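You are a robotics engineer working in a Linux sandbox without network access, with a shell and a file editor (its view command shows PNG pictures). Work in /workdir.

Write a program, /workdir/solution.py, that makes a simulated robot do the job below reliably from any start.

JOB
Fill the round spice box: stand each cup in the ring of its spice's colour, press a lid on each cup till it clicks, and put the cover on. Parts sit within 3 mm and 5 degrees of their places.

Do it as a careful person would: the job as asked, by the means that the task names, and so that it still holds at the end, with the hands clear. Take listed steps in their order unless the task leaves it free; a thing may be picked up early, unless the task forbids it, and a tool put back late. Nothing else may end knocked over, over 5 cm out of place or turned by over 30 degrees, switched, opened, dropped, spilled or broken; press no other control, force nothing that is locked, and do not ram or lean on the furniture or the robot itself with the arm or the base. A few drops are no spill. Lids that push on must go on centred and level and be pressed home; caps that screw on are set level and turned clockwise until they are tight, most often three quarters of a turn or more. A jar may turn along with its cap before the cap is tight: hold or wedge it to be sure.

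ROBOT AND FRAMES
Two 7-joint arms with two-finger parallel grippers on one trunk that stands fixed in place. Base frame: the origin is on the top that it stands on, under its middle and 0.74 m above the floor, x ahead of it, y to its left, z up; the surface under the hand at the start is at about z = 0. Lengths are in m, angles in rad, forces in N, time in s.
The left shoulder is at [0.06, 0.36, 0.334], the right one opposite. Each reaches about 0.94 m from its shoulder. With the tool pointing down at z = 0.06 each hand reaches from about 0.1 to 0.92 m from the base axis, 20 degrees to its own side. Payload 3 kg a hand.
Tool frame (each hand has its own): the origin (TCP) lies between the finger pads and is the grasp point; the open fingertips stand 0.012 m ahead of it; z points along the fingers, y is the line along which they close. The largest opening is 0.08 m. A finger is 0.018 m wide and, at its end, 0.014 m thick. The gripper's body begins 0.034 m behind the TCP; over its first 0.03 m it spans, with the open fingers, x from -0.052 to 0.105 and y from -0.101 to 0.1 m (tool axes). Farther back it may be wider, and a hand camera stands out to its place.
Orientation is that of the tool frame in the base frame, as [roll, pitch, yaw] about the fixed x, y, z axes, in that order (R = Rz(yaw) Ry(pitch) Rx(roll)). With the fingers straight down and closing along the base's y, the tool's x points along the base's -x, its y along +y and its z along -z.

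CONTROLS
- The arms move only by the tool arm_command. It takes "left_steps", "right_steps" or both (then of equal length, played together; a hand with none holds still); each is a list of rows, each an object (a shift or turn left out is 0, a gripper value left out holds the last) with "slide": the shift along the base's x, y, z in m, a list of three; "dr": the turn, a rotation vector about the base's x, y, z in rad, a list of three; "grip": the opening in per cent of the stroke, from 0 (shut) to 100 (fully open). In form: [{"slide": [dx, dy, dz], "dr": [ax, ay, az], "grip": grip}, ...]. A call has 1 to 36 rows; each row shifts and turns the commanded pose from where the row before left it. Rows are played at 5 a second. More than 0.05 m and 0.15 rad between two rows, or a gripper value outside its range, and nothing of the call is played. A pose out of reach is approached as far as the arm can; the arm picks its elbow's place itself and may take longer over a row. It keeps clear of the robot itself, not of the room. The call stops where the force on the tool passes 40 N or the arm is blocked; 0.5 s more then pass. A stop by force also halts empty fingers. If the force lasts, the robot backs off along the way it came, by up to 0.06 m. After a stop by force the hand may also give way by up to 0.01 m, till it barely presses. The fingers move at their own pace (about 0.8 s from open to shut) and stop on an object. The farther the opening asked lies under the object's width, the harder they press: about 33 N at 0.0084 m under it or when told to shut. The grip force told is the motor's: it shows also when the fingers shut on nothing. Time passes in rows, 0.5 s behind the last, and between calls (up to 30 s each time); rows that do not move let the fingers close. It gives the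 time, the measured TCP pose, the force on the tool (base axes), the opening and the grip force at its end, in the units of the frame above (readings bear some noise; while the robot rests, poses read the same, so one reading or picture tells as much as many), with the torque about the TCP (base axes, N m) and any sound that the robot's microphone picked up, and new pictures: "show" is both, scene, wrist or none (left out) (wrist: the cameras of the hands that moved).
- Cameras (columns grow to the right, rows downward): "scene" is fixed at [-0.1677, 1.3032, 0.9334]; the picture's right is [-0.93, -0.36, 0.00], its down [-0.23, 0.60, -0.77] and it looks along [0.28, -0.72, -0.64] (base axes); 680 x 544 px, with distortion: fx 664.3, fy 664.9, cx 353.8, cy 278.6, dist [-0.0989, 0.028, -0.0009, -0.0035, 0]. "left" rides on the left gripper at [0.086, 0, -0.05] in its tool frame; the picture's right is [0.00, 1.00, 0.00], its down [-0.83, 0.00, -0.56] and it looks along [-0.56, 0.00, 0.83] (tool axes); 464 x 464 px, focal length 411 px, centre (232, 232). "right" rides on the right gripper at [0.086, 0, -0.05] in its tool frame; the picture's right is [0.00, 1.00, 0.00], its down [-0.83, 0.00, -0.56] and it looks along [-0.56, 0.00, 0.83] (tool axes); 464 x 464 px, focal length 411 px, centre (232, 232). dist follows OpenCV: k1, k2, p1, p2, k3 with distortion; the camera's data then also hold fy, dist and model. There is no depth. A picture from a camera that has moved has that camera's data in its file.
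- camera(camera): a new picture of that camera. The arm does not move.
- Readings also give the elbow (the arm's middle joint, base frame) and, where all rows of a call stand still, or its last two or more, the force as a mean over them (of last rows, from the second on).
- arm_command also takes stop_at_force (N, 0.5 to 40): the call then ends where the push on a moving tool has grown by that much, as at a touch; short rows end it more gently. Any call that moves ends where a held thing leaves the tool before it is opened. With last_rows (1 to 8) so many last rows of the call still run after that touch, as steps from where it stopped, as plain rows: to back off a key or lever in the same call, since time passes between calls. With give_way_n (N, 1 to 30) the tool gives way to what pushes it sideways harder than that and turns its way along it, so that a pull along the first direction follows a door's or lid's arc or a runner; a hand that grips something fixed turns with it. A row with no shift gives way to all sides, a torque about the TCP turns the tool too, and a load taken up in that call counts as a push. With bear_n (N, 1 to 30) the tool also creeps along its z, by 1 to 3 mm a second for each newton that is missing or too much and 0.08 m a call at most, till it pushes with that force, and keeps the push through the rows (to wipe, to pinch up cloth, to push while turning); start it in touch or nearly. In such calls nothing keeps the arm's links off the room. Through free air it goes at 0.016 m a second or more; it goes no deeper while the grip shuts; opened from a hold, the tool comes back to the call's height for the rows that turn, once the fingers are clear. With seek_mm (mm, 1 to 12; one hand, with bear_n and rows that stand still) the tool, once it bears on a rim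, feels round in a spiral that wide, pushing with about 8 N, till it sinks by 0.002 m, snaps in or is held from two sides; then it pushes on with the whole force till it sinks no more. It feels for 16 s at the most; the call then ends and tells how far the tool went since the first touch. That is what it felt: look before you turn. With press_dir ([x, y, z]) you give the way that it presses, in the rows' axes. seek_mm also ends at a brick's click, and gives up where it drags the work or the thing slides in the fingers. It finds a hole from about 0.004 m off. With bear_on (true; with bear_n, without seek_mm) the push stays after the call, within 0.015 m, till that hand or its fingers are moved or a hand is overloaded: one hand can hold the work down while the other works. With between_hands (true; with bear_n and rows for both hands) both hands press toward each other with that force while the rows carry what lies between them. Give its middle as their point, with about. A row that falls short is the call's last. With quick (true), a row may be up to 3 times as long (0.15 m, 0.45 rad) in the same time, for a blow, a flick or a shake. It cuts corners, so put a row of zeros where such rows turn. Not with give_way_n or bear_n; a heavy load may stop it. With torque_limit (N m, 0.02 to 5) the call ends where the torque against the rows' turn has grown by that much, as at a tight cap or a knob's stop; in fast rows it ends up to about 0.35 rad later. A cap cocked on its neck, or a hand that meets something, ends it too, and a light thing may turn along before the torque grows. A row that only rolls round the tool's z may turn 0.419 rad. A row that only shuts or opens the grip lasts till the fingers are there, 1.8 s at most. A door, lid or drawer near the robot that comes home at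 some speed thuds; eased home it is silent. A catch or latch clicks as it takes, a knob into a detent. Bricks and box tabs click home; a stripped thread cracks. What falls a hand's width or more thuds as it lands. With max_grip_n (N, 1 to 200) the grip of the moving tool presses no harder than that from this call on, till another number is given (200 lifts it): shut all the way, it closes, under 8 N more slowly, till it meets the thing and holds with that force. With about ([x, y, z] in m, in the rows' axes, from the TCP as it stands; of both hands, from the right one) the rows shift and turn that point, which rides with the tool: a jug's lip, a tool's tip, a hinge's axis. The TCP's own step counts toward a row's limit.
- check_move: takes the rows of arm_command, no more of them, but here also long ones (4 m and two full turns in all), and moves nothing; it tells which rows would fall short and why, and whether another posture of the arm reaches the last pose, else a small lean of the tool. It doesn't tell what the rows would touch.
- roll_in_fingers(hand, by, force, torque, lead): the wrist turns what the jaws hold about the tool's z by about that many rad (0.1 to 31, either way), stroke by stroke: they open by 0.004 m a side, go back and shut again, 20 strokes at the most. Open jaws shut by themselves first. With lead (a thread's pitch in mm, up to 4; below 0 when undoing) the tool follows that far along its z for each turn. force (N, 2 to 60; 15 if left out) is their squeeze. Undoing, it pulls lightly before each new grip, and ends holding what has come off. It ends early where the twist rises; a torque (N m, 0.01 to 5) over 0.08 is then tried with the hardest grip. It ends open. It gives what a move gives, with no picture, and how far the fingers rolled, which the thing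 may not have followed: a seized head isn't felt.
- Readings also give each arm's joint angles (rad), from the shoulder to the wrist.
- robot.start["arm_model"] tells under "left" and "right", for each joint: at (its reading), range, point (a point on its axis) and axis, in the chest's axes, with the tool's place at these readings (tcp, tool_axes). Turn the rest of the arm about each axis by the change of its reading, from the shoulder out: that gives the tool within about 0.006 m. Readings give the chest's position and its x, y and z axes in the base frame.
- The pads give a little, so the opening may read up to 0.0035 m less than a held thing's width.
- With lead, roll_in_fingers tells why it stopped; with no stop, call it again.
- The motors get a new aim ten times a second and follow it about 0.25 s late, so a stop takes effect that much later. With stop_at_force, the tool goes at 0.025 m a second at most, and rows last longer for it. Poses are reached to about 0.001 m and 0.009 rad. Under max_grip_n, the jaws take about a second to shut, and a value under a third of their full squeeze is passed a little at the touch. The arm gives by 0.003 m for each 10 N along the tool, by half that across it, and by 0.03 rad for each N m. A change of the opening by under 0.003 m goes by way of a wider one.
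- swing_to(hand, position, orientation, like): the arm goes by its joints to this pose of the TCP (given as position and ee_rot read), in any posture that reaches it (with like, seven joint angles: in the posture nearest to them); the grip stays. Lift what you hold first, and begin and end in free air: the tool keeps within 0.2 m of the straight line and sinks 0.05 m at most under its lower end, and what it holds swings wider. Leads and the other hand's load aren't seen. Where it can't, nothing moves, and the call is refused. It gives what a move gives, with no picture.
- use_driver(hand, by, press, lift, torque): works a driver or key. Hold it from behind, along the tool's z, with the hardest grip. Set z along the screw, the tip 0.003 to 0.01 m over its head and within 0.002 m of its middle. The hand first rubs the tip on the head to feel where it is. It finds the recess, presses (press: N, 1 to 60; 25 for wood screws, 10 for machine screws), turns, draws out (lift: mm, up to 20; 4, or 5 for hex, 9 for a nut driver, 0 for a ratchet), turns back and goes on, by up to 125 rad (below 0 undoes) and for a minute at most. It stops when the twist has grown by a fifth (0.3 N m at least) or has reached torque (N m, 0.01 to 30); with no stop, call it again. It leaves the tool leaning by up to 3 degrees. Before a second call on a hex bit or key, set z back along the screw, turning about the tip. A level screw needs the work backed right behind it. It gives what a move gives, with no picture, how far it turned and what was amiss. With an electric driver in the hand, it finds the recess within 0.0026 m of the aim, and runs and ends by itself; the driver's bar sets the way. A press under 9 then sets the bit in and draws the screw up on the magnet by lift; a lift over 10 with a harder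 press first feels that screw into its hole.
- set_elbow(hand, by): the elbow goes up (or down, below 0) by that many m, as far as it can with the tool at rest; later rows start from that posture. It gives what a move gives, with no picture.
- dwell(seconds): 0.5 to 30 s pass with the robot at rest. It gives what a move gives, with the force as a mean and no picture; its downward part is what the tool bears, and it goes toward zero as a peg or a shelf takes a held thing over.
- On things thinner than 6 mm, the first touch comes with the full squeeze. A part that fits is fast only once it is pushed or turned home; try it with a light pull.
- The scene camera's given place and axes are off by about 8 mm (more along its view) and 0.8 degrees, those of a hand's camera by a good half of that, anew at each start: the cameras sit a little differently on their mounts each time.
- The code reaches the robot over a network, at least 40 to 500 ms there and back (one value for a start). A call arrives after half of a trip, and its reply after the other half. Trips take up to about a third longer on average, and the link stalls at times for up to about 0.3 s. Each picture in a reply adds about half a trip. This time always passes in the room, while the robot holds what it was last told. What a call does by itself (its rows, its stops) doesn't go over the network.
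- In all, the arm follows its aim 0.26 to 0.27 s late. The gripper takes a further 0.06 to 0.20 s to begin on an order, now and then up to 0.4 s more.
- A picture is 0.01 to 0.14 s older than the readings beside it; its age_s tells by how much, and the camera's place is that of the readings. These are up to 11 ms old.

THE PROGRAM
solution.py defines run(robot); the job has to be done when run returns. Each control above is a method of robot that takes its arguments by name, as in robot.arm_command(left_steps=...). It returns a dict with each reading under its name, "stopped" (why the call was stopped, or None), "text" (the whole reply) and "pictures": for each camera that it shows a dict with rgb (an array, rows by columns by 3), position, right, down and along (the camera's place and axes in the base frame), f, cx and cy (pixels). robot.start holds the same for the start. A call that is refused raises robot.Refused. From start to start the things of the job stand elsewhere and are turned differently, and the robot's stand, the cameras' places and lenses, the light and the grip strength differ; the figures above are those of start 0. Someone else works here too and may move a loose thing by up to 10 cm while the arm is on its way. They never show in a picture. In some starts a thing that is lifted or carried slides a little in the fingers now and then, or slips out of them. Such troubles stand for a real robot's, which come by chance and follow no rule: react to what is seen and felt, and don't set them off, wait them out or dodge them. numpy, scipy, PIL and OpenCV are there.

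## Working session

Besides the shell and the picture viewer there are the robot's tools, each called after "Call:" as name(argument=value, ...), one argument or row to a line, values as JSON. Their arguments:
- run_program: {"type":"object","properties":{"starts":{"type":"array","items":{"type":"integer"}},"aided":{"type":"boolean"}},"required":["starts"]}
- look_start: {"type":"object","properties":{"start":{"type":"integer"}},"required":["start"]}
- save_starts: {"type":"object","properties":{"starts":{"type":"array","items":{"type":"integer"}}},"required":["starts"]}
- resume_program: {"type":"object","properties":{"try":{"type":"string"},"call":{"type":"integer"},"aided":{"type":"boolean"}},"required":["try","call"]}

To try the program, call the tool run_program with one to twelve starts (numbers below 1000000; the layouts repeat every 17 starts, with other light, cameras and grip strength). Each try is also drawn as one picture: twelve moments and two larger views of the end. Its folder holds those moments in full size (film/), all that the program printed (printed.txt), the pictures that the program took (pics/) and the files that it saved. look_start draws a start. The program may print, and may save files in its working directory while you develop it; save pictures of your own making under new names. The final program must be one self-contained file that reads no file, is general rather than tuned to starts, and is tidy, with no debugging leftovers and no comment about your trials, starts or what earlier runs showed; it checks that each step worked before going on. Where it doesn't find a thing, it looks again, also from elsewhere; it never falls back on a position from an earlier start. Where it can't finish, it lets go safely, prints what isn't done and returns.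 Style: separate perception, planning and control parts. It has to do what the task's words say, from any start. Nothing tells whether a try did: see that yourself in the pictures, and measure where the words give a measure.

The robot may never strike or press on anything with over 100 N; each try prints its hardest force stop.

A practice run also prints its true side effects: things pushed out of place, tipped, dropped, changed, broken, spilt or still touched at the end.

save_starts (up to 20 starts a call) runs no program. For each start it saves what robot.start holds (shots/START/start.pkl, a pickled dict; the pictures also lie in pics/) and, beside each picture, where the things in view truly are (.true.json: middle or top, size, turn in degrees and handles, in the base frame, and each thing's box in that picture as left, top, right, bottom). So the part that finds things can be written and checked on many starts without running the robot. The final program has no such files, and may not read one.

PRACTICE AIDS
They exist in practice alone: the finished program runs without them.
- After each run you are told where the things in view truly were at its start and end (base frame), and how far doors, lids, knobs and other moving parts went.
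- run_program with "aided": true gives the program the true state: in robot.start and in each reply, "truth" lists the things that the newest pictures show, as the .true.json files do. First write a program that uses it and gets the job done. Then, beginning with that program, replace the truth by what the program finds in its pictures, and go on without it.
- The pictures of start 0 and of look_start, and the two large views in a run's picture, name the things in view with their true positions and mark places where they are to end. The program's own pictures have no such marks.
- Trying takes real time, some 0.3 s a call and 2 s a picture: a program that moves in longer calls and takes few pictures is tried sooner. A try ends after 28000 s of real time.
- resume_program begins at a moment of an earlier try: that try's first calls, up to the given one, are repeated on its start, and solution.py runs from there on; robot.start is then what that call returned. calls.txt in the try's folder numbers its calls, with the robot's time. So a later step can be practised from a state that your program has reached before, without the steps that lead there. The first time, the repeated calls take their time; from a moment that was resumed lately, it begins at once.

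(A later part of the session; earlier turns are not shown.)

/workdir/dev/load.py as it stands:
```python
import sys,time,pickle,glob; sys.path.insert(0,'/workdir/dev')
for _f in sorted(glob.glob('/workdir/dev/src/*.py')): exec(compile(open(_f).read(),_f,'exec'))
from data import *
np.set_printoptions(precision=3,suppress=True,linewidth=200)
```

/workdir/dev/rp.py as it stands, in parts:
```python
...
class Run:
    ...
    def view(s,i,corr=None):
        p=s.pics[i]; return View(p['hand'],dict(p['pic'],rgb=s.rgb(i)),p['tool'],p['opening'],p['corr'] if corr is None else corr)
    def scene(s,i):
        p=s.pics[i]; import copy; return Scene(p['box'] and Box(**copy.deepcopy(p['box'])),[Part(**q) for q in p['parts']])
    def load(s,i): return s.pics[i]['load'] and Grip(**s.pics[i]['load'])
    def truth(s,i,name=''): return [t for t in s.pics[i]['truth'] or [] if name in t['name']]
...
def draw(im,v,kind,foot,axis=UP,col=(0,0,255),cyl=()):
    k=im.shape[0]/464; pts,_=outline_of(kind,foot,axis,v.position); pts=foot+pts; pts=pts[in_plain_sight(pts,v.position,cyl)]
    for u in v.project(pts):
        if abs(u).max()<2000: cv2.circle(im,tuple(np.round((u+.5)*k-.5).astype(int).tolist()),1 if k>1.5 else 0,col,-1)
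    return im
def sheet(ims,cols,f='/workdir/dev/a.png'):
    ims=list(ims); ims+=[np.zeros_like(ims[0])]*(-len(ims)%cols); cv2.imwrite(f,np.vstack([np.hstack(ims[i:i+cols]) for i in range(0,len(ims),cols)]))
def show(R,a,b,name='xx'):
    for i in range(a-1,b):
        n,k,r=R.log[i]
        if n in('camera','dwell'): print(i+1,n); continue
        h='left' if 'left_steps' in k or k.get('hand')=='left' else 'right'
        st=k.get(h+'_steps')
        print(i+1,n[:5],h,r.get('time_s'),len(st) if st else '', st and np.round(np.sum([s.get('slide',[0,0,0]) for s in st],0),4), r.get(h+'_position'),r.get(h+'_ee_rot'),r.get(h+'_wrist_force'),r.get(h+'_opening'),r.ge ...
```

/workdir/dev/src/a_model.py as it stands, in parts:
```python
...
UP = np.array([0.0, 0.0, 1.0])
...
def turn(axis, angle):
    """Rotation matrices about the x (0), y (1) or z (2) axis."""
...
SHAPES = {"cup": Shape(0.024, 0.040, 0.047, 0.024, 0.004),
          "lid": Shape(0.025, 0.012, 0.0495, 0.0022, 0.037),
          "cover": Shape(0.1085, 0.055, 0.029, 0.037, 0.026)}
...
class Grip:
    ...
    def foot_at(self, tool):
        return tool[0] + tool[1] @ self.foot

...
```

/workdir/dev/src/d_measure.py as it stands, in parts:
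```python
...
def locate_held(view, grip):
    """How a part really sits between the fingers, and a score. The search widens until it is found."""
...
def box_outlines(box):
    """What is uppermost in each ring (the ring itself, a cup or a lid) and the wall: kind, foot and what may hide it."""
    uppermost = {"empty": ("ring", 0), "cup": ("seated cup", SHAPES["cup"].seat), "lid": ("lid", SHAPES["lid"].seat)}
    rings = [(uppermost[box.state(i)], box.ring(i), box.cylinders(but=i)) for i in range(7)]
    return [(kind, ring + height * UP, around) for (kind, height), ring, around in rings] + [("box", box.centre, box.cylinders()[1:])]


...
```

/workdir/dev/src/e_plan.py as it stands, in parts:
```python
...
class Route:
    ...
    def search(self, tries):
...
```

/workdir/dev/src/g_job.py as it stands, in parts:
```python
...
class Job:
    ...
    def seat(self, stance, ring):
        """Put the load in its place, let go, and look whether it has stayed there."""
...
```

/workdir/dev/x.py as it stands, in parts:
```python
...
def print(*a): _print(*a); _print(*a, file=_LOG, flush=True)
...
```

```bash
cd /workdir; cat > dev/q.py <<'E'
exec(open('/workdir/dev/rp.py').read())
R=Run('019_start10')
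show(R,262,283,'coriander')
for t in R.truth(57): print(t['name'],t['centre'],t.get('tilt'))
ims=[]
for i in (55,56,57,62):
    im=R.im(i,2); v=R.view(i); sc=R.scene(i)
    for kind,foot,around in box_outlines(sc.box): draw(im,v,kind,foot,cyl=around)
    ims.append(im)
sheet(ims,2)
E
python3 dev/q.py
```

```text
262 arm_c left 480.6 1 [ 0.001 -0.    -0.   ] [0.2078, -0.2078, 0.0356] [-3.135, -0.002, 0.394] [-0.1, -0.4, 0.4] 0.0651 [1.243, 0.614, 0.07, 2.047, -0.087, 0.489, -1.372]   [([0.208, -0.207, 0.02], 0)]
263 arm_c left 481.3 1 [-0.001  0.     0.   ] [0.2065, -0.2079, 0.0363] [-3.136, -0.002, 0.395] [-0.5, 0.0, -0.1] 0.0651 [1.244, 0.611, 0.07, 2.049, -0.087, 0.49, -1.37]   [([0.208, -0.207, 0.02], 0)]
264 arm_c left 482.9 1 [0 0 0] [0.2065, -0.2079, 0.0363] [-3.136, -0.002, 0.395] [-0.6, -0.3, 0.0] 0.0471 [1.244, 0.611, 0.07, 2.049, -0.087, 0.49, -1.37]   [([0.208, -0.207, 0.02], 0)]
265 arm_c left 484.9 7 [ 0.    -0.     0.075] [0.2068, -0.2086, 0.1111] [-3.134, -0.002, 0.394] [-0.6, 0.1, -0.7] 0.0471 [1.246, 0.447, 0.072, 2.077, -0.056, 0.627, -1.393]   [([0.208, -0.208, 0.095], 0)]
266 swing left 487.3  None [0.3898, 0.0715, 0.1145] [-3.141, 0.002, 0.782] [0.1, 0.0, -0.4] 0.0471 [0.869, 0.115, -0.143, 2.606, 0.044, 0.421, -1.672]   [([0.391, 0.072, 0.098], 0)]
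267 dwell
268 camera
269 arm_c left 493.8 6 [ 0.     0.    -0.058] [0.3903, 0.0721, 0.0567] [3.141, 0.011, 0.791] [-0.1, -0.1, -1.2] 0.0471 [0.819, 0.293, -0.082, 2.583, 0.129, 0.269, -1.735]   [([0.391, 0.073, 0.04], 1)]
270 arm_c left 495.8 15 [ 0.     0.    -0.021] [0.3899, 0.072, 0.0492] [3.141, 0.011, 0.791] [-0.5, -0.3, 0.6] 0.0468 [0.812, 0.318, -0.073, 2.578, 0.134, 0.251, -1.738] stopped in row 7 (left hand): the force on the tool changed by as much  [([0.391, 0.073, 0.033], 0)]
271 arm_c left 497.1 10 [ 0.     0.    -0.014] [0.39, 0.0719, 0.0491] [3.141, 0.011, 0.791] [-1.1, -0.6, 0.7] 0.0468 [0.812, 0.318, -0.072, 2.578, 0.133, 0.25, -1.737] stopped in row 3 (left hand): the force on the tool changed by as much  [([0.391, 0.073, 0.033], 1)]
272 arm_c left 498.6 10 [ 0.     0.    -0.014] [0.3897, 0.0712, 0.0485] [-3.14, 0.012, 0.791] [-2.6, -1.9, 1.2] 0.0468 [0.808, 0.321, -0.068, 2.576, 0.134, 0.25, -1.737] stopped in row 4 (left hand): the force on the tool changed by as much  [([0.391, 0.072, 0.032], 2)]
273 arm_c left 500.2 10 [ 0.     0.    -0.014] [0.3893, 0.0707, 0.0477] [3.141, 0.011, 0.791] [-1.2, -0.8, 2.0] 0.0468 [0.81, 0.323, -0.068, 2.576, 0.129, 0.246, -1.731] stopped in row 5 (left hand): the force on the tool changed by as much  [([0.391, 0.072, 0.032], 6)]
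274 arm_c left 503.8 7 [0.    0.    0.075] [0.3906, 0.0727, 0.1225] [-3.14, 0.011, 0.791] [0.1, 0.4, -1.1] 0.0468 [0.82, 0.093, -0.101, 2.606, 0.045, 0.445, -1.672]   [([0.392, 0.074, 0.107], 6)]
275 swing left 504.8  None [0.3907, 0.0721, 0.1143] [-3.14, 0.011, 0.791] [1.1, -0.5, -0.7] 0.0468 [0.817, 0.117, -0.098, 2.604, 0.052, 0.422, -1.677]   [([0.392, 0.074, 0.098], 6)]
276 dwell
277 camera
278 arm_c left 543.7 36 [ 0.     0.    -0.054] [0.3912, 0.0727, 0.0599] [-3.14, 0.011, 0.791] [0.3, -0.7, -0.3] 0.0468 [0.787, 0.284, -0.059, 2.583, 0.098, 0.278, -1.712]   [([0.392, 0.074, 0.044], 6)]
279 arm_c left 546.1 19 [ 0.     0.    -0.029] [0.3903, 0.0721, 0.0496] [3.141, 0.011, 0.791] [0.3, -0.4, 0.2] 0.0468 [0.78, 0.316, -0.047, 2.578, 0.105, 0.25, -1.717] stopped in row 9 (left hand): the force on the tool changed by as much  [([0.392, 0.074, 0.034], 6)]
280 arm_c left 547.5 1 [0 0 0] [0.3905, 0.0723, 0.0496] [3.142, 0.01, 0.787] [-0.9, -0.2, 0.2] 0.0522 [0.778, 0.316, -0.047, 2.578, 0.103, 0.25, -1.721]   [([0.388, 0.07, 0.029], 17)]
281 arm_c left 551.1 7 [0.    0.    0.075] [0.3909, 0.0719, 0.1251] [3.142, 0.01, 0.787] [-0.1, -0.5, 0.5] 0.0522 [0.784, 0.087, -0.066, 2.604, 0.038, 0.452, -1.672]   [([0.388, 0.07, 0.029], 17)]
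282 swing left 556.5  None [0.1633, -0.0233, 0.1119] [3.14, -0.15, 0.653] [0.7, -0.1, -0.8] 0.0522 [1.463, 0.049, -0.14, 2.69, -0.29, 0.478, -0.904]   []
283 arm_c left 557.7 1 [0 0 0] [0.1635, -0.0234, 0.1119] [-3.141, -0.148, 0.653] [0.5, -0.7, -1.0] 0.065 [1.461, 0.049, -0.138, 2.69, -0.286, 0.478, -0.906]   []
round spice box [0.335, 0.04, 0.018] 0
salt cup [0.336, 0.04, 0.024] 0
turmeric cup [0.28, 0.073, 0.024] 0
chilli cup [0.28, 0.007, 0.024] 0
cardamom cup [0.335, -0.024, 0.024] 0
pepper cup [0.391, 0.009, 0.024] 0
coriander cup [0.392, 0.074, 0.098] 6
cinnamon cup [0.171, -0.018, 0.02] 0
box cover [0.406, 0.312, 0.028] 0
cup lid [0.497, 0.053, 0.006] 0
cup lid [0.545, -0.225, 0.006] 0
cup lid [0.095, 0.236, 0.006] 0
cup lid [0.149, 0.1, 0.006] 0
cup lid [0.21, 0.381, 0.006] 0
cup lid [0.163, 0.475, 0.006] 0
cup lid [0.187, 0.204, 0.006] 0
```

View /workdir/dev/a.png

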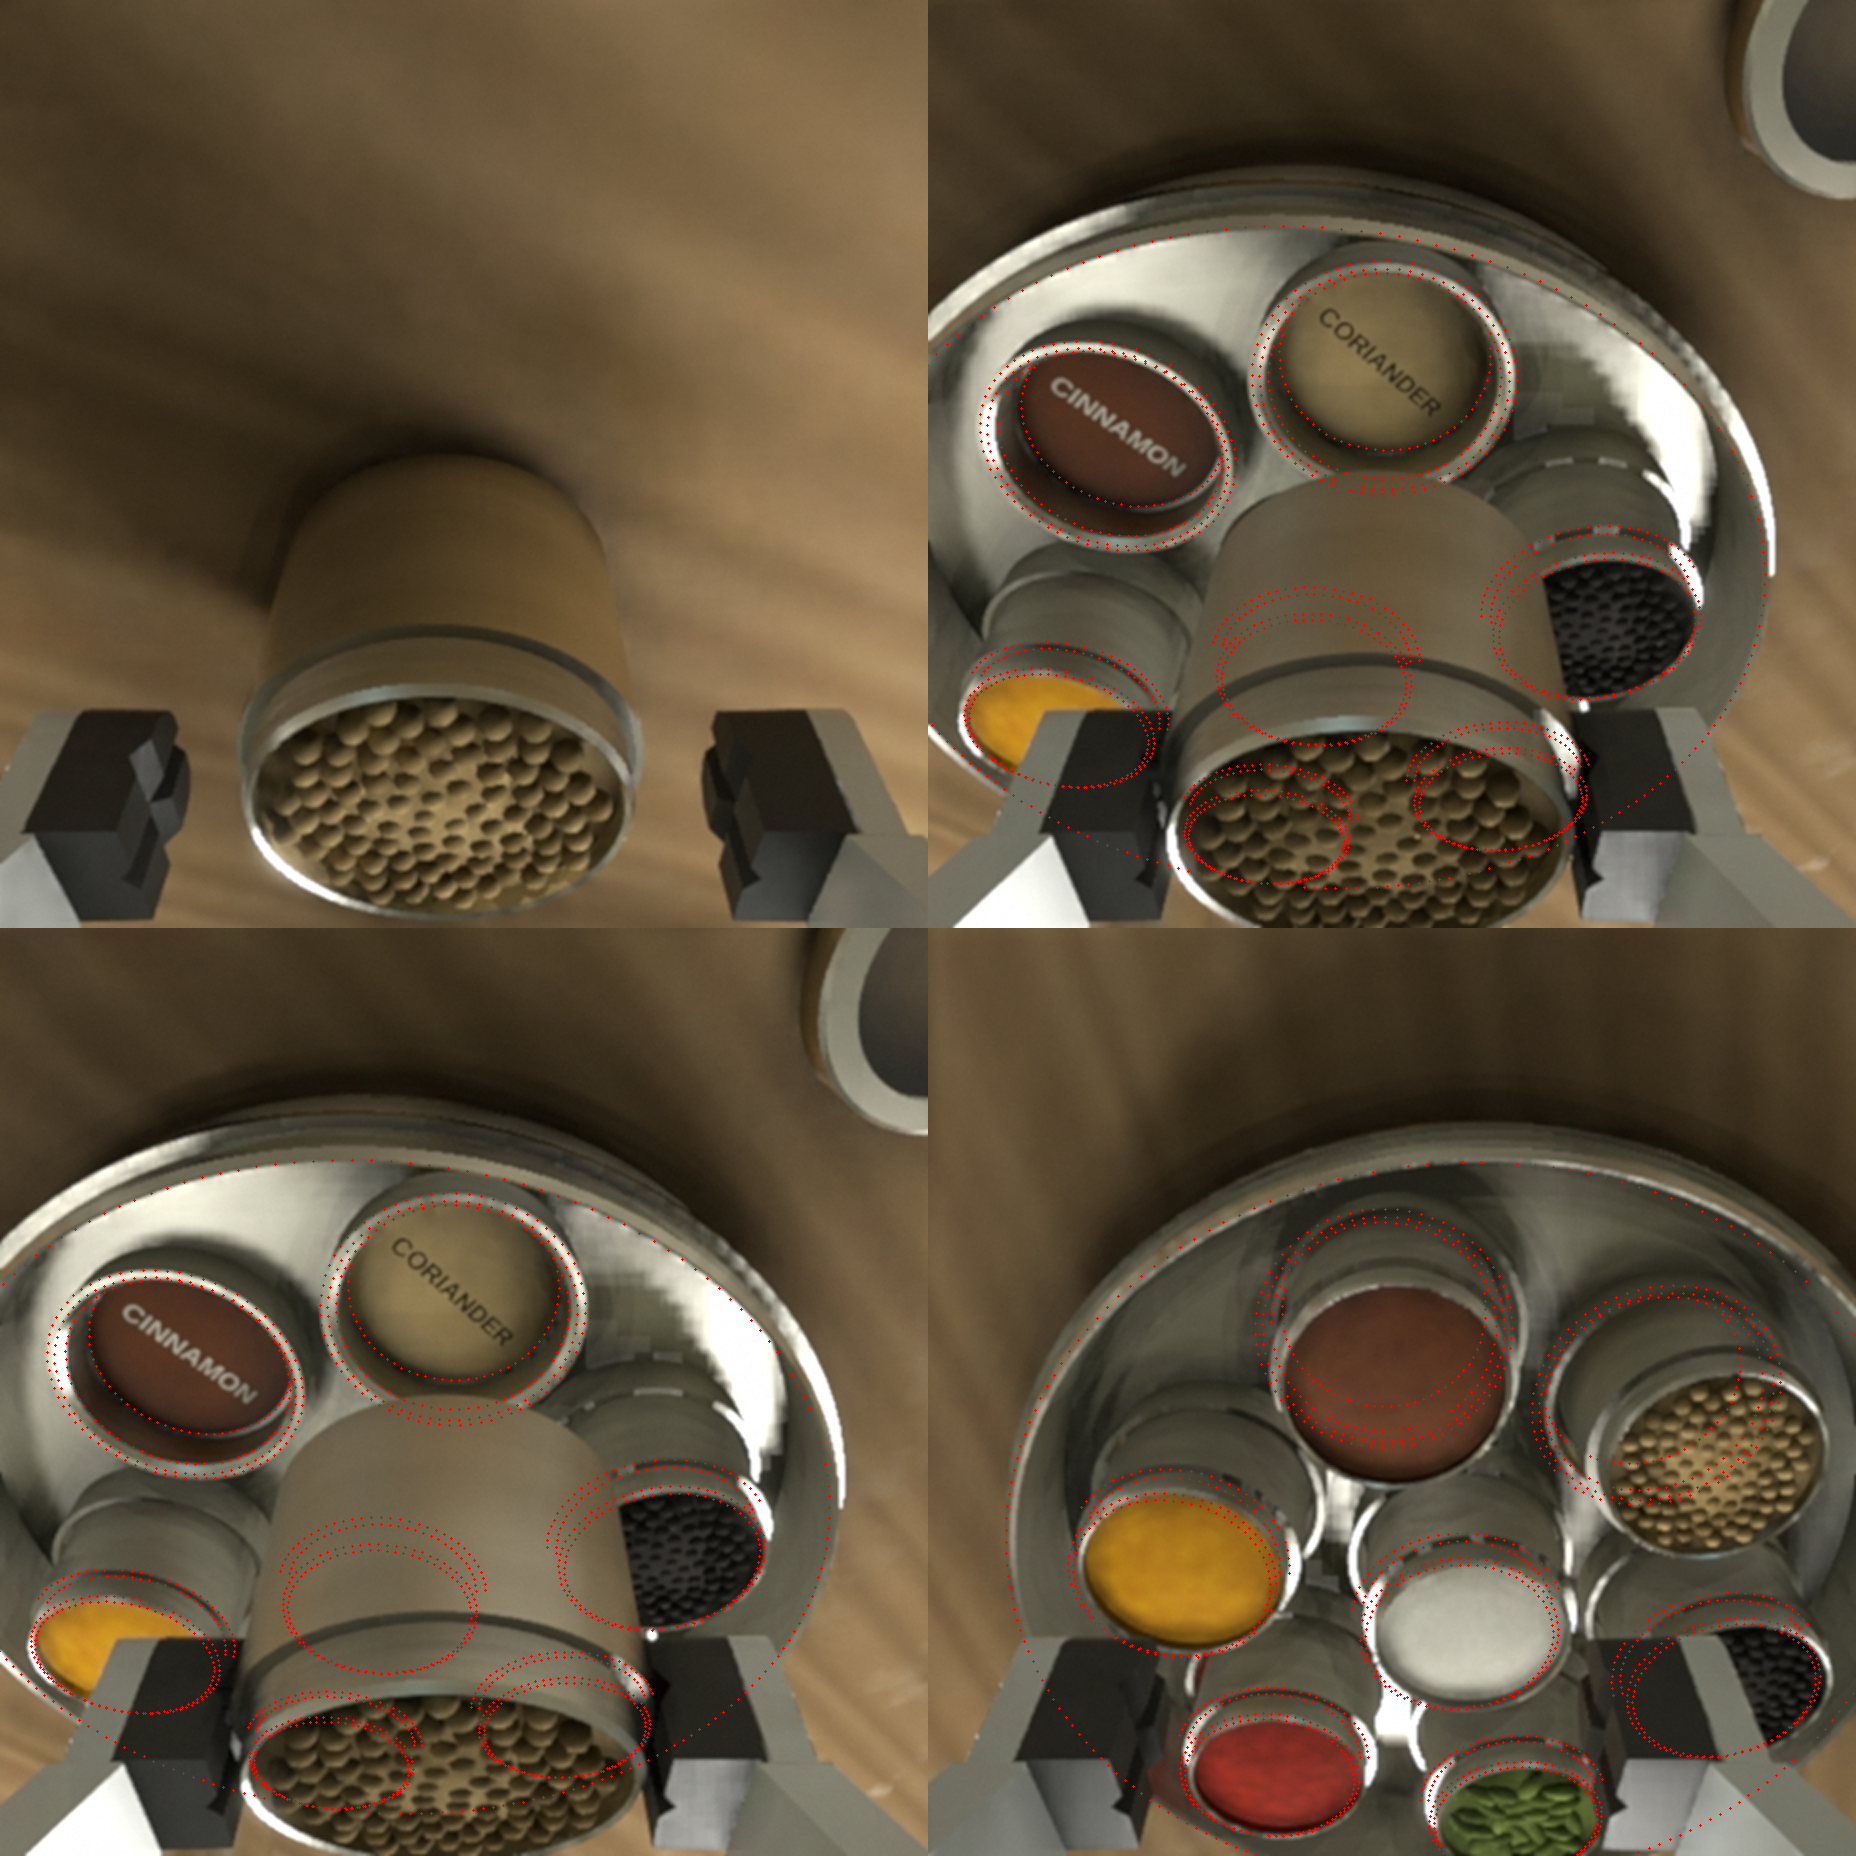

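```bash
cd /workdir; cat > dev/q.py <<'E'
exec(open('/workdir/dev/rp.py').read())
ims=[]
for run,i in (('019_start11',115),('019_start11',116),('019_start11',117),('019_start12',112),('019_start9',120),('019_start2',105)):
    R=Run(run); im=R.im(i,1.5); v=R.view(i); g=R.load(i)
    if g:
        draw(im,v,'cover',g.foot_at(v.tool),v.tool[1]@g.axis)
        g2,s=locate_held(v,g); draw(im,v,'cover',g2.foot_at(v.tool),v.tool[1]@g2.axis,(0,255,0))
        print(run,g.foot_at(v.tool)+0.0275*UP,g2.foot_at(v.tool)+.0275*UP,s,R.truth(i,'cover'))
    else: draw(im,v,'cover',R.scene(i).box.seat('cover',0))
    ims.append(im)
sheet(ims,3)
R=Run('019_start11'); show(R,597,611,'cover')
R=Run('019_start12'); show(R,562,581,'cover')
E
python3 dev/q.py | cut -c1-330
```

```text
019_start11 [0.349 0.136 0.128] [0.346 0.134 0.128] 0.4137804568484701 [{'name': 'box cover', 'centre': [0.349, 0.136, 0.128], 'size': [0.217, 0.217, 0.055], 'yaw': 153.0, 'tilt': 0, 'foot_top_z': [0.099, 0.156]}]
019_start12 [0.335 0.14  0.129] [0.334 0.138 0.131] 0.48354587797122844 [{'name': 'box cover', 'centre': [0.335, 0.14, 0.129], 'size': [0.217, 0.217, 0.055], 'yaw': 75.0, 'tilt': 0, 'foot_top_z': [0.101, 0.157]}]
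019_start9 [0.328 0.345 0.129] [0.329 0.344 0.131] 0.6072796061807244 [{'name': 'box cover', 'centre': [0.328, 0.345, 0.129], 'size': [0.217, 0.217, 0.055], 'yaw': 46.0, 'tilt': 0, 'foot_top_z': [0.101, 0.157]}]
019_start2 [ 0.371 -0.069  0.128] [ 0.371 -0.069  0.129] 0.7212995328911966 [{'name': 'box cover', 'centre': [0.371, -0.069, 0.128], 'size': [0.217, 0.217, 0.055], 'yaw': 58.0, 'tilt': 0, 'foot_top_z': [0.1, 0.157]}]
597 arm_c right 1018.9 2 [0.001 0.001 0.002] [0.3993, 0.3697, 0.0516] [3.138, 0.302, -0.524] [0.8, -0.2, -1.0] 0.0473 [1.056, 1.412, 0.049, 0.501, 0.269, 1.237, -1.644]   [([0.398, 0.371, 0.028], 0)]
598 arm_c right 1020.1 1 [0 0 0] [0.3993, 0.3696, 0.0517] [3.138, 0.302, -0.524] [0.2, -0.9, -0.7] 0.0288 [1.056, 1.412, 0.049, 0.501, 0.269, 1.237, -1.644]   [([0.398, 0.371, 0.028], 0)]
599 arm_c right 1022.0 7 [ 0.014 -0.008  0.075] [0.4152, 0.3631, 0.1259] [3.138, 0.302, -0.525] [-0.4, 0.6, -2.6] 0.0288 [1.028, 1.232, 0.051, 0.641, 0.265, 1.283, -1.649]   [([0.414, 0.364, 0.102], 0)]
600 swing right 1024.4  None [0.3249, 0.2297, 0.1504] [3.141, 0.304, 0.448] [-0.4, -0.2, -2.7] 0.0288 [0.976, 0.646, 0.154, 1.585, 0.101, 1.161, -2.532]   [([0.323, 0.229, 0.126], 0)]
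601 swing right 1025.7  None [0.3512, 0.1362, 0.1521] [-3.138, 0.3, 0.51] [-0.4, 0.4, -2.4] 0.0288 [0.857, 0.454, 0.157, 1.895, 0.087, 1.061, -2.697]   [([0.349, 0.136, 0.128], 0)]
602 dwell
603 camera
604 arm_c right 1035.0 6 [-0.012 -0.008 -0.061] [0.3386, 0.1291, 0.0927] [3.136, 0.251, 0.508] [0.6, 0.5, -2.3] 0.0288 [0.871, 0.513, 0.161, 1.99, 0.051, 0.867, -2.669]   [([0.338, 0.129, 0.068], 3)]
605 arm_c right 1036.0 2 [ 0.     0.    -0.002] [0.338, 0.129, 0.0895] [3.136, 0.255, 0.508] [-1.0, -1.1, -2.6] 0.0288 [0.869, 0.52, 0.161, 1.988, 0.051, 0.866, -2.669]   [([0.337, 0.129, 0.065], 2)]
606 arm_c right 1037.0 2 [0.001 0.    0.002] [0.3391, 0.1302, 0.0914] [3.136, 0.251, 0.508] [0.1, -0.1, -3.0] 0.0288 [0.871, 0.518, 0.161, 1.984, 0.049, 0.867, -2.667]   [([0.338, 0.13, 0.067], 2)]
607 arm_c right 1037.8 1 [-0.    -0.001 -0.   ] [0.3393, 0.1291, 0.0916] [3.136, 0.251, 0.508] [-0.5, -0.1, -3.4] 0.0288 [0.869, 0.515, 0.161, 1.988, 0.049, 0.867, -2.669]   [([0.339, 0.129, 0.067], 2)]
608 arm_c right 1040.2 12 [ 0.     0.    -0.018] [0.3403, 0.1296, 0.0811] [3.136, 0.246, 0.508] [-1.4, 0.3, -2.3] 0.0288 [0.867, 0.538, 0.162, 1.986, 0.042, 0.843, -2.665] stopped in row 9 (right hand): the force on the tool changed by as muc  [([0.339, 0.129, 0.057], 2)]
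609 arm_c right 1041.2 1 [0 0 0] [0.3403, 0.1297, 0.0812] [3.136, 0.246, 0.508] [-0.3, -0.5, 0.3] 0.0347 [0.867, 0.538, 0.162, 1.986, 0.042, 0.843, -2.665]   [([0.339, 0.129, 0.057], 2)]
610 arm_c right 1044.8 7 [0.011 0.006 0.075] [0.3508, 0.134, 0.1561] [3.136, 0.246, 0.508] [0.5, 0.0, 0.0] 0.0347 [0.836, 0.421, 0.185, 1.946, 0.045, 1.002, -2.665]   [([0.339, 0.129, 0.057], 2)]
611 dwell
562 arm_c right 1047.2 1 [0.    0.    0.001] [0.4012, 0.4222, 0.0509] [-3.142, 0.3, -1.836] [0.5, 0.8, 0.3] 0.0474 [1.11, 1.396, 0.115, 0.607, -0.075, 0.843, -0.152]   [([0.402, 0.425, 0.028], 0)]
563 arm_c right 1048.5 1 [0 0 0] [0.4012, 0.4222, 0.0509] [-3.142, 0.3, -1.836] [0.5, 0.4, -0.1] 0.029 [1.11, 1.396, 0.115, 0.607, -0.075, 0.845, -0.152]   [([0.402, 0.425, 0.028], 0)]
564 arm_c right 1050.6 7 [-0.004 -0.015  0.075] [0.3971, 0.4075, 0.1269] [-3.142, 0.3, -1.836] [0.4, -0.9, -2.7] 0.029 [1.079, 1.08, 0.126, 0.995, -0.079, 0.775, -0.138]   [([0.398, 0.41, 0.104], 0)]
565 swing right 1053.8  None [0.3338, 0.1379, 0.1524] [-3.138, 0.3, -2.119] [-0.1, -0.1, -2.6] 0.029 [1.028, 0.264, 0.031, 2.36, -0.101, 0.22, 0.129]   [([0.335, 0.14, 0.129], 0)]
566 dwell
567 camera
568 arm_c right 1066.8 6 [ 0.008  0.015 -0.065] [0.3428, 0.1526, 0.0874] [3.136, 0.305, -2.12] [0.1, -0.9, -2.1] 0.029 [1.033, 0.461, 0.019, 2.281, -0.115, 0.094, 0.14]   [([0.344, 0.155, 0.064], 0)]
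569 arm_c right 1069.3 12 [ 0.     0.    -0.017] [0.3424, 0.1524, 0.0796] [3.136, 0.305, -2.12] [0.5, -0.4, -2.3] 0.029 [1.038, 0.48, 0.014, 2.278, -0.119, 0.079, 0.143] stopped in row 9 (right hand): the force on the tool changed by as muc  [([0.343, 0.154, 0.056], 2)]
570 arm_c right 1070.7 6 [ 0.     0.    -0.009] [0.3422, 0.1524, 0.0795] [3.14, 0.304, -2.12] [-0.4, -0.7, -2.0] 0.029 [1.049, 0.48, 0.003, 2.278, -0.122, 0.08, 0.15] stopped in row 3 (right hand): the force on the tool changed by as muc  [([0.343, 0.154, 0.056], 2)]
571 arm_c right 1072.0 6 [ 0.     0.    -0.009] [0.3422, 0.1523, 0.0793] [-3.141, 0.304, -2.12] [-0.6, -1.5, -3.2] 0.029 [1.049, 0.482, 0.003, 2.278, -0.122, 0.08, 0.15] stopped in row 4 (right hand): the force on the tool changed by as muc  [([0.343, 0.154, 0.056], 2)]
572 arm_c right 1073.7 7 [ 0.    0.   -0.01] [0.342, 0.1524, 0.0792] [-3.141, 0.304, -2.12] [0.0, 0.9, -3.0] 0.029 [1.049, 0.482, 0.003, 2.278, -0.122, 0.079, 0.15] stopped in row 5 (right hand): the force on the tool changed by as muc  [([0.343, 0.154, 0.056], 1)]
573 arm_c right 1077.5 7 [-0.008 -0.013  0.075] [0.3345, 0.1382, 0.1537] [3.14, 0.305, -2.12] [0.2, -0.2, -2.5] 0.029 [1.011, 0.262, 0.047, 2.363, -0.099, 0.213, 0.126]   [([0.336, 0.14, 0.13], 1)]
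574 swing right 1078.6  None [0.3342, 0.1395, 0.15] [3.14, 0.305, -2.12] [0.2, -0.3, -1.8] 0.029 [1.016, 0.274, 0.044, 2.358, -0.103, 0.206, 0.133]   [([0.335, 0.141, 0.127], 1)]
575 dwell
576 camera
577 arm_c right 1085.8 6 [ 0.008  0.013 -0.062] [0.3415, 0.1522, 0.0879] [-3.142, 0.295, -2.121] [-0.5, 0.3, -2.3] 0.029 [1.04, 0.457, 0.012, 2.279, -0.133, 0.11, 0.159]   [([0.343, 0.154, 0.064], 2)]
578 arm_c right 1086.7 1 [0.001 0.    0.001] [0.3425, 0.152, 0.088] [3.141, 0.297, -2.12] [0.4, 0.8, -2.3] 0.029 [1.037, 0.457, 0.014, 2.279, -0.133, 0.11, 0.157]   [([0.344, 0.153, 0.065], 2)]
579 arm_c right 1089.4 12 [ 0.     0.    -0.017] [0.3426, 0.1519, 0.0792] [3.141, 0.297, -2.12] [-0.3, -0.1, -1.6] 0.029 [1.04, 0.48, 0.01, 2.272, -0.136, 0.093, 0.161] stopped in row 10 (right hand): the force on the tool changed by as mu  [([0.344, 0.154, 0.056], 1)]
580 arm_c right 1091.0 6 [ 0.     0.    -0.008] [0.3419, 0.1514, 0.077] [3.14, 0.295, -2.121] [-1.6, -3.0, -0.9] 0.029 [1.037, 0.485, 0.012, 2.272, -0.136, 0.089, 0.159] stopped in row 5 (right hand): the force on the tool changed by as muc  [([0.343, 0.153, 0.054], 0)]
581 arm_c right 1092.3 1 [0 0 0] [0.3436, 0.1522, 0.0771] [3.14, 0.295, -2.121] [0.0, 0.7, -0.2] 0.034 [1.033, 0.487, 0.014, 2.269, -0.134, 0.093, 0.155]   [([0.343, 0.153, 0.054], 0)]
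```

View /workdir/dev/a.png

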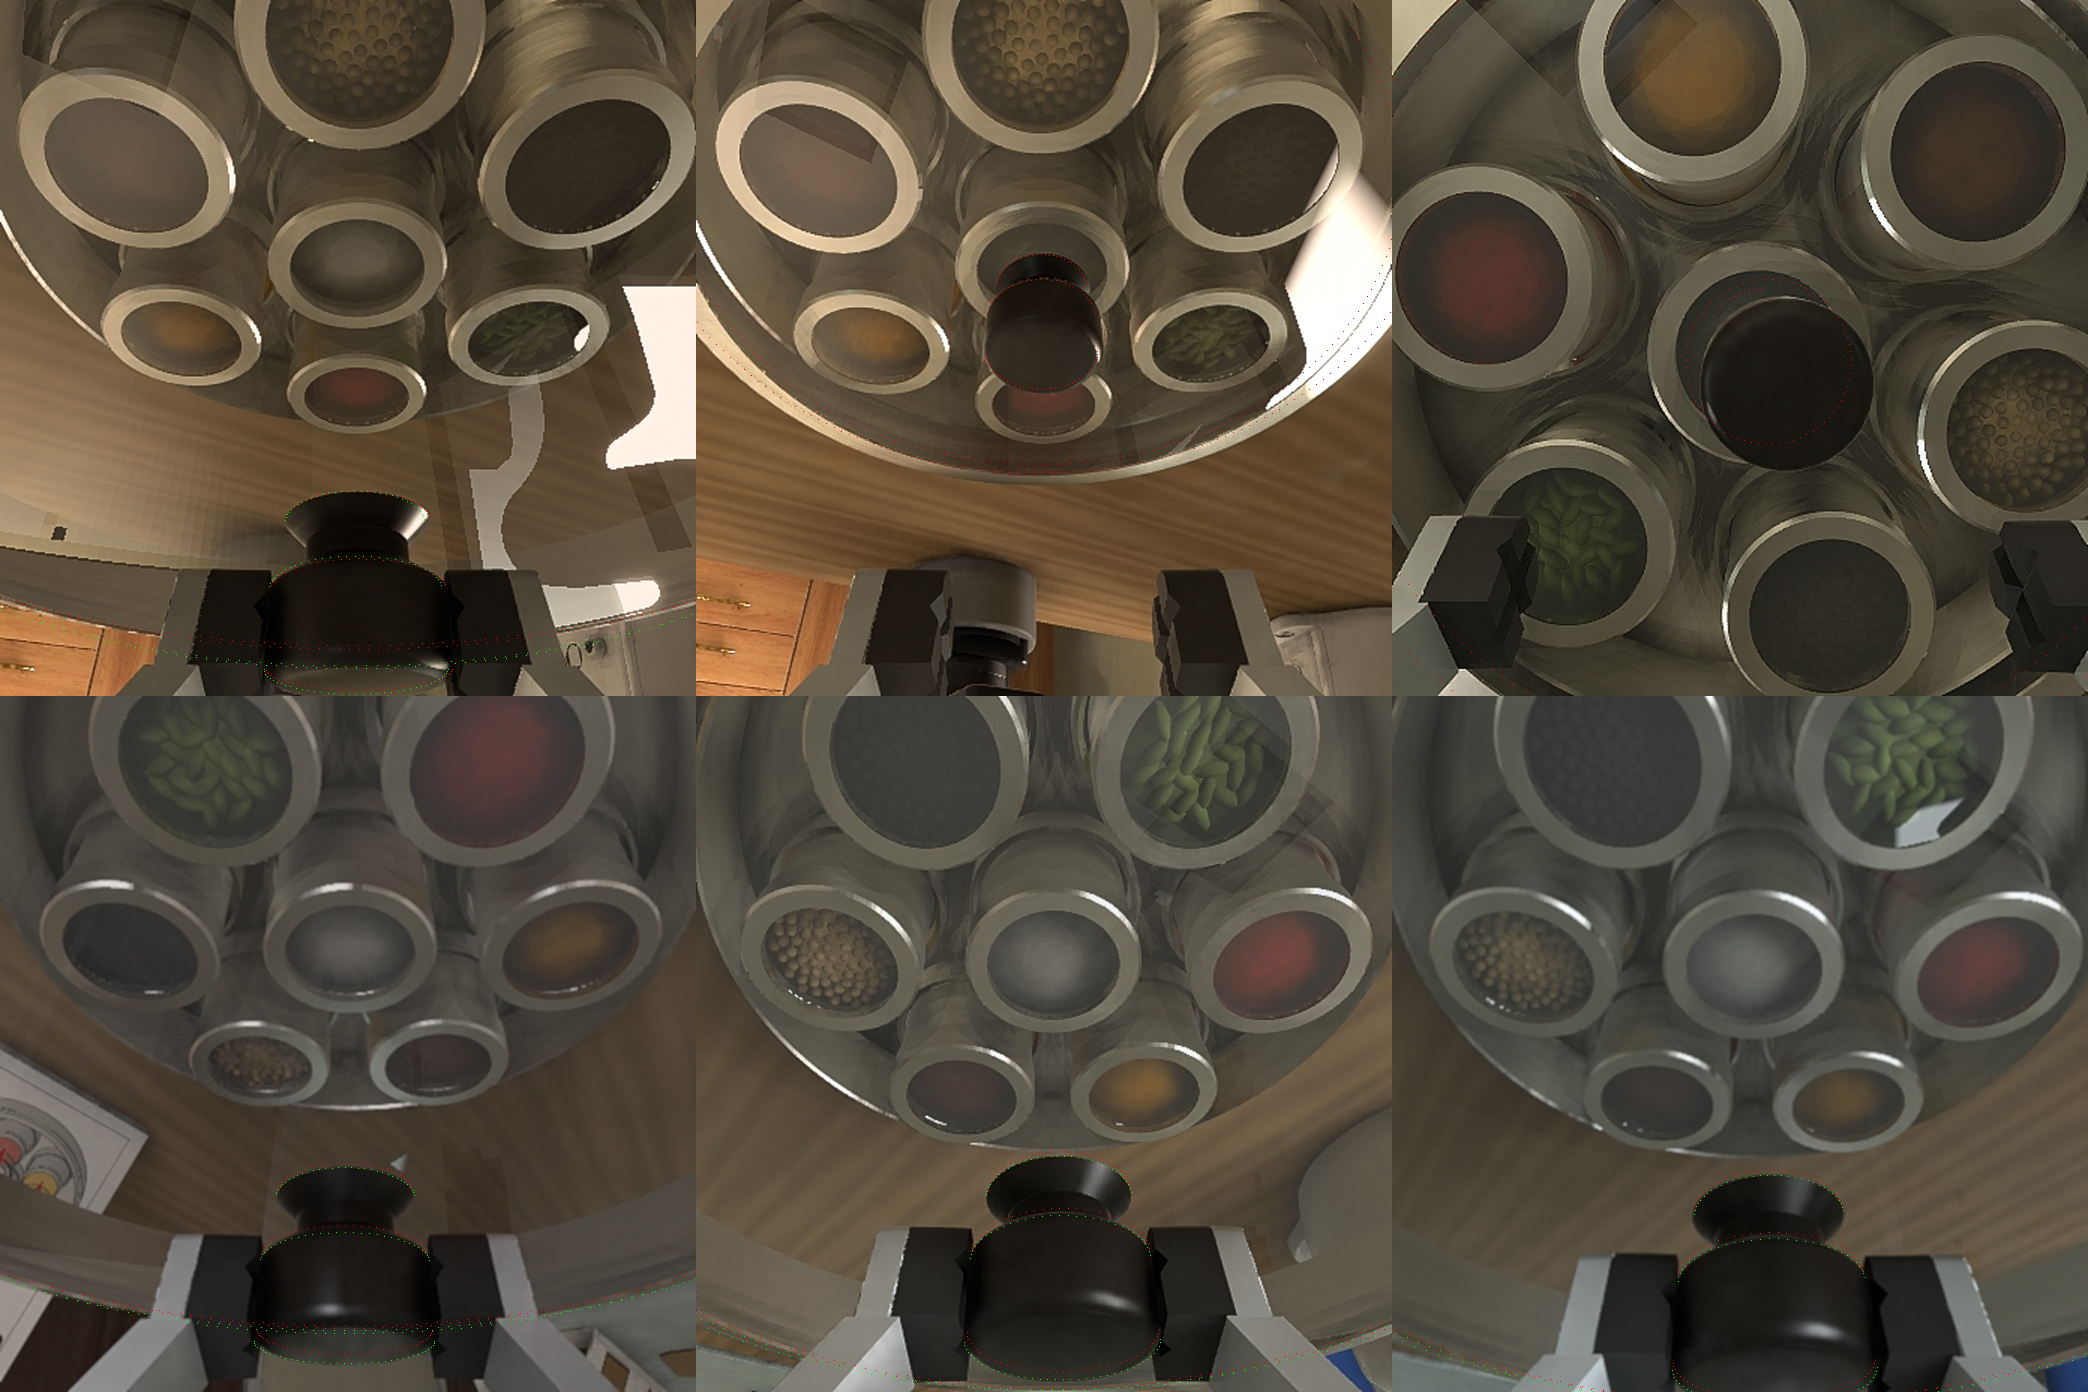

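```bash
cd /workdir; cat > dev/q.py <<'E'
exec(open('/workdir/dev/rp.py').read())
import os
for d in sorted(glob.glob('/workdir/runs/01[789]*')):
    if not os.path.exists(d+'/spy.pkl'): continue
    R=Run(os.path.basename(d)+'/')
    for i,(n,k,r) in enumerate(R.log):
        if r.get('stopped') and 'left the tool' in r['stopped'] or (r.get('stopped') and 'no longer' in r['stopped']):
            h='left' if 'left_steps' in k or k.get('hand')=='left' else 'right'
            j=max(j for j in range(i) if R.log[j][1].get(h+'_steps') and R.log[j][1][h+'_steps'][0].get('grip')==0)
            p0=np.array(R.log[j][2][h+'_position']); p=np.array(r[h+'_position'])
            near=[(t['name'],t['centre'],t['tilt']) for t in r.get('truth') or [] if np.linalg.norm((np.array(t['centre'])-p)[:2])<0.06]
            print(os.path.basename(d),i+1,n,'calls since grip',i-j,'t',round(r['time_s']-R.log[j][2]['time_s'],1),'from',p0,'at',p,R.log[j][2][h+'_opening'],near)
E
python3 dev/q.py | cut -c1-330; grep -h "held" runs/019_start*/notes.txt | sed 's/.*held//; s/[][]//g' | awk '{if ($1*$1>4 || $2*$2>2 || $3*$3>4 || $4*$4>0.0016 || $5<0.45) print}'; grep -h "held" runs/019_start*/notes.txt | wc -l
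```

```text
018_start1 255 swing_to calls since grip 2 t 5.1 from [ 0.44  -0.163  0.037] at [0.288 0.04  0.116] 0.0468 [('round spice box', [0.334, 0.009, 0.018], 0), ('salt cup', [0.335, 0.01, 0.024], 0), ('turmeric cup', [0.28, 0.043, 0.03], 84), ('cinnamon cup', [0.336, 0.073, 0.024], 0)]
018_start1 353 arm_command calls since grip 1 t 2.1 from [ 0.122 -0.245  0.039] at [ 0.132 -0.228  0.099] 0.047 [('chilli cup', [0.125, -0.243, 0.02], 0)]
019_start10 185 swing_to calls since grip 2 t 4.7 from [ 0.391 -0.342  0.036] at [ 0.357 -0.089  0.119] 0.0476 []
019_start11 296 arm_command calls since grip 1 t 2.5 from [ 0.553 -0.173  0.035] at [ 0.552 -0.172  0.109] 0.0469 [('cinnamon cup', [0.555, -0.174, 0.02], 0)]
019_start11 545 arm_command calls since grip 7 t 14.2 from [0.248 0.572 0.017] at [ 0.437 -0.049  0.065] 0.0487 [('cup lid', [0.433, -0.064, 0.006], 0)]
019_start15 156 arm_command calls since grip 1 t 2.2 from [ 0.302 -0.26   0.035] at [ 0.301 -0.26   0.108] 0.0471 [('turmeric cup', [0.307, -0.271, 0.02], 0)]
019_start15 566 arm_command calls since grip 1 t 2.1 from [0.403 0.225 0.051] at [0.398 0.231 0.12 ] 0.029 [('box cover', [0.4, 0.223, 0.028], 0)]
019_start9 106 arm_command calls since grip 1 t 2.2 from [ 0.21  -0.013  0.037] at [ 0.218 -0.01   0.107] 0.0469 [('salt cup', [0.21, 0.002, 0.02], 0)]
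 1.66 0.31 3.4  -0.02 0.62
  3.82 -0.01 -0.45 -0.119 0.57
 -4.34  0.11  3.27 0.051 0.7
 -3.13 -0.46  1.01 0.053 0.41
  1.88 -0.06 -2.85 -0.001 0.48
 -1.7  -0.26  1.43 0.046 0.54
 -0.82 -0.23 -2.01 0.068 0.47
 -0.37 -0.29  3.88 0.004 0.59
  0.04  0.24 -0.59 -0.006 0.43
 -0.74  0.53  0.19 0.093 0.67
 2.45 0.45 6.01 0.002 0.55
 -1.33  0.17 -0.77 0.041 0.71
 -0.36  0.07  2.03 -0.01 0.54
  1.24 -0.17 -2.04 -0.009 0.61
213
```

```bash
cd /workdir; cat > dev/q.py <<'E'
import re,glob,numpy as np
np.set_printoptions(precision=2,suppress=True,linewidth=200)
for f in sorted(glob.glob('/workdir/runs/019*/notes.txt')):
    kind=None; seq=[]; out={'cup':[], 'lid':[], 'cover':[]}
    for l in open(f):
        m=re.search(r'take (\w*) (cup|lid|cover)',l)
        if m: kind=m[2]
        if ' entry ' in l: out[kind].append([])
        if ' pushed ' in l: out[kind][-1].append(np.array(re.search(r'\[(.*?)\]',l)[1].split(),float))
    print(f.split('/')[-2],*[k+': '+' | '.join(','.join(f'{p[2]:.1f}' for p in s) for s in v) for k,v in out.items()],sep='\n   ')
E
python3 dev/q.py
cat > dev/q2.py <<'E'
exec(open('/workdir/dev/rp.py').read())
import os
res={k:[] for k in SHAPES}
for d in sorted(glob.glob('/workdir/runs/019*')):
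    R=Run(os.path.basename(d)+'/')
    for i,p in enumerate(R.pics):
        g=R.load(i)
        if not g: continue
        tool=p['tool']; H=SHAPES[g.kind].height
        c=tool[0]+tool[1]@(g.foot+g.axis*H/2)
        T=min([t for t in p['truth'] if t['name'].endswith(g.kind)],key=lambda t:np.linalg.norm(np.array(t['centre'])-c))
        yaw=np.arctan2(tool[1][1,1],tool[1][0,1])-np.pi/2
        e=(np.array(T['centre'])-c)@turn(2,yaw)*1e3
        g2,s=locate_held(R.view(i),g); c2=tool[0]+tool[1]@(g2.foot+g2.axis*H/2)
        e2=(np.array(T['centre'])-c2)@turn(2,yaw)*1e3
        res[g.kind].append((os.path.basename(d),i,g.lean,*e,*e2,T['tilt'],g2.lean-g.lean,s))
pickle.dump(res,open('/workdir/dev/held.pkl','wb'))
for k,v in res.items():
    a=np.array([r[2:] for r in v]); ok=np.abs(a[:,3])<2
    print(k,len(a),'prior mean',a[ok,1:4].mean(0),'sd',a[ok,1:4].std(0),'fit mean',a[ok,4:7].mean(0),'sd',a[ok,4:7].std(0))
    for r in v:
        if abs(r[5])>2 or r[9]>1 or abs(r[6])>1.8: print('  ',r[:2],np.array(r[2:]))
E
time python3 dev/q2.py
```

```text
019_start10
   cup: 1.3 | -0.0 | 0.7 | 9.6,0.9 | 0.9 | 9.8,9.7,9.1,8.3 | 0.9
   lid: 
   cover: 
019_start11
   cup: -0.1 | 0.1 | -0.3 | 0.5 | 0.6 | 0.6 | 9.4,9.3,0.3
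   lid: 0.4 | 0.2 | -0.3 | 0.2 | 0.9 | 0.1 | 0.1
   cover: 3.1
019_start12
   cup: 0.3 | 0.1 | 0.8 | 0.8 | 0.1 | -0.2 | 0.3
   lid: 0.4 | -0.1 | 0.4 | 0.5 | -0.1 | 0.3 | 0.5
   cover: 4.9,4.8,4.6,4.5 | 3.8,1.6
019_start14
   cup: 1.8 | 0.1 | 0.2 | 0.4 | 0.0 | 0.1 | 0.4
   lid: -0.2 | 0.2 | -0.4 | -0.8 | 0.2 | -0.1 | 0.6
   cover: 3.0
019_start15
   cup: 1.3 | 0.2 | 0.9 | 0.4 | 0.6 | 0.3 | 1.2
   lid: 0.3 | 0.1 | -0.0 | 0.5 | 0.9 | 0.7 | 0.4
   cover: 0.6
019_start16
   cup: 0.6 | 0.6 | 0.8 | 8.9,8.4,0.4 | 0.7 | 0.5 | 1.1
   lid: 0.7 | 0.4 | 0.6 | 0.2 | -0.3 | 0.1 | 0.1
   cover: 0.3
019_start2
   cup: 0.8 | 0.5 | 0.7 | 9.3,0.4 | 0.5 | 0.3 | 0.7
   lid: 0.7 | 1.0 | 0.9 | 0.4 | 0.2 | 0.2 | 0.9
   cover: 1.1
019_start4
   cup: 0.5 | 0.4 | 0.6 | 0.2 | 0.6 | -0.1 | 0.2
   lid: 0.1 | -0.3 | 0.5 | 0.7 | 0.4 | 0.2 | 0.7
   cover: 0.9
019_start6
   cup: 0.9 | 0.3 | 8.8,0.1 | 8.8,0.2 | 0.8 | 1.1 | 0.4
   lid: -0.0 | -0.0 | -0.5 | 0.3 | 0.2 | 0.4 | -0.3
   cover: 0.2
019_start7
   cup: 0.2 | 0.0,0.0 | -0.1 | 0.5 | -0.2 | 0.2 | -0.1
   lid: 0.3 | -0.1 | 0.4 | -0.2 | 0.3 | 0.4 | -0.5
   cover: 1.8
019_start8
   cup: 9.8,1.1 | 0.5 | 9.2,0.8 | 0.9 | 0.3 | 0.8 | 0.7
   lid: 0.6 | 0.1 | 0.3 | -0.3 | 0.7 | 0.7 | -1.0
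   cover: 1.2
019_start9
   cup: -0.0 | 9.8,0.5 | 9.1,8.6,0.2 | 0.5 | 0.3 | 9.4,9.4,8.9,0.5 | 0.6
   lid: -0.1 | 0.5 | 0.2 | 0.2 | 0.4 | 0.3 | 0.1
   cover: 3.7,3.7,3.7,3.7 | 3.5
cup 90 prior mean [-0.22   0.005 -0.015] sd [0.568 0.334 0.363] fit mean [-0.315 -0.034 -0.359] sd [0.536 0.398 0.423]
   ('019_start10', 32) [-0.146  0.068  0.17  -3.402  0.81  -0.14   0.205  1.    -0.02   0.616]
   ('019_start10', 57) [-0.011 -2.412  0.147 -0.985 -0.972  0.152 -1.247  6.    -0.119  0.569]
   ('019_start11', 65) [-0.002 -0.013 -0.131 -1.004  0.246 -0.122 -0.589  2.    -0.033  0.667]
   ('019_start14', 27) [ 0.293  0.816  0.12  -3.113  0.534  0.372 -1.226  2.     0.046  0.535]
   ('019_start15', 27) [-0.    -0.786 -0.229 -4.4   -1.082  0.057 -0.519  1.     0.004  0.588]
   ('019_start6', 54) [-0.15  -0.518 -0.358 -2.898 -0.552 -0.383 -1.023  1.    -0.021  0.563]
lid 101 prior mean [-0.489 -0.032 -0.127] sd [0.608 0.324 0.344] fit mean [-0.653 -0.111 -0.381] sd [0.666 0.409 0.394]
   ('019_start11', 104) [ 0.457 -0.198 -0.279 -4.987 -2.38  -0.396 -0.146  4.     0.051  0.7  ]
   ('019_start12', 84) [ 0.857 -1.364  0.438 -0.331 -1.94   0.806 -0.341  0.    -0.     0.641]
   ('019_start12', 93) [ 0.457 -1.451 -0.556 -0.581 -2.173 -0.368 -0.942  0.    -0.002  0.652]
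   ('019_start12', 98) [ 0.148 -0.852 -0.369  0.396 -1.804 -0.053 -0.026  0.    -0.004  0.766]
   ('019_start4', 99) [ 0.602 -1.33   0.43  -0.405 -2.075  0.418 -0.071  0.     0.001  0.687]
   ('019_start6', 84) [-0.157 -0.467  0.076 -0.693 -0.67  -0.456 -0.595  5.     0.093  0.67 ]
   ('019_start6', 89) [-0.447 -0.393 -0.128 -6.905 -0.779 -0.604 -0.426  1.     0.002  0.546]
   ('019_start6', 93) [-0.002 -0.955 -0.041  0.199 -1.93  -0.521 -0.174  0.    -0.004  0.749]
   ('019_start7', 76) [ 0.749 -1.887  0.122 -0.6   -3.142 -0.05  -0.252  0.     0.041  0.714]
   ('019_start7', 85) [ 0.45  -0.309  0.109 -0.596 -2.353 -0.101 -0.259  0.    -0.002  0.754]
   ('019_start8', 71) [ 0.297 -0.816 -0.569  0.189 -1.836 -0.446 -0.095  1.    -0.001  0.613]
   ('019_start9', 84) [ 0.3   -0.832 -0.73  -3.308 -0.627 -0.799 -1.258  0.    -0.01   0.539]
   ('019_start9', 102) [ 0.451 -1.347  0.176 -0.302 -1.955  0.076 -0.217  0.    -0.     0.619]
cover 16 prior mean [ 0.051 -0.018 -0.16 ] sd [0.454 0.361 0.673] fit mean [ 0.256 -0.019 -0.997] sd [1.184 0.25  0.668]
   ('019_start11', 115) [-0.302 -0.441 -0.416  0.305 -2.288  0.047  0.38   0.     0.053  0.414]
   ('019_start12', 112) [-0.3   -0.674  0.101  0.206  1.942  0.151 -1.965  0.    -0.001  0.484]
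   ('019_start14', 121) [ 0.15   0.582  0.178 -3.797  0.621  0.953 -1.816  1.     0.007  0.612]
   ('019_start7', 126) [-0.148  0.242  0.304 -0.106  1.856  0.012 -1.159  0.     0.006  0.696]
real	3m23.225s
user	3m22.434s
sys	0m0.596s
```

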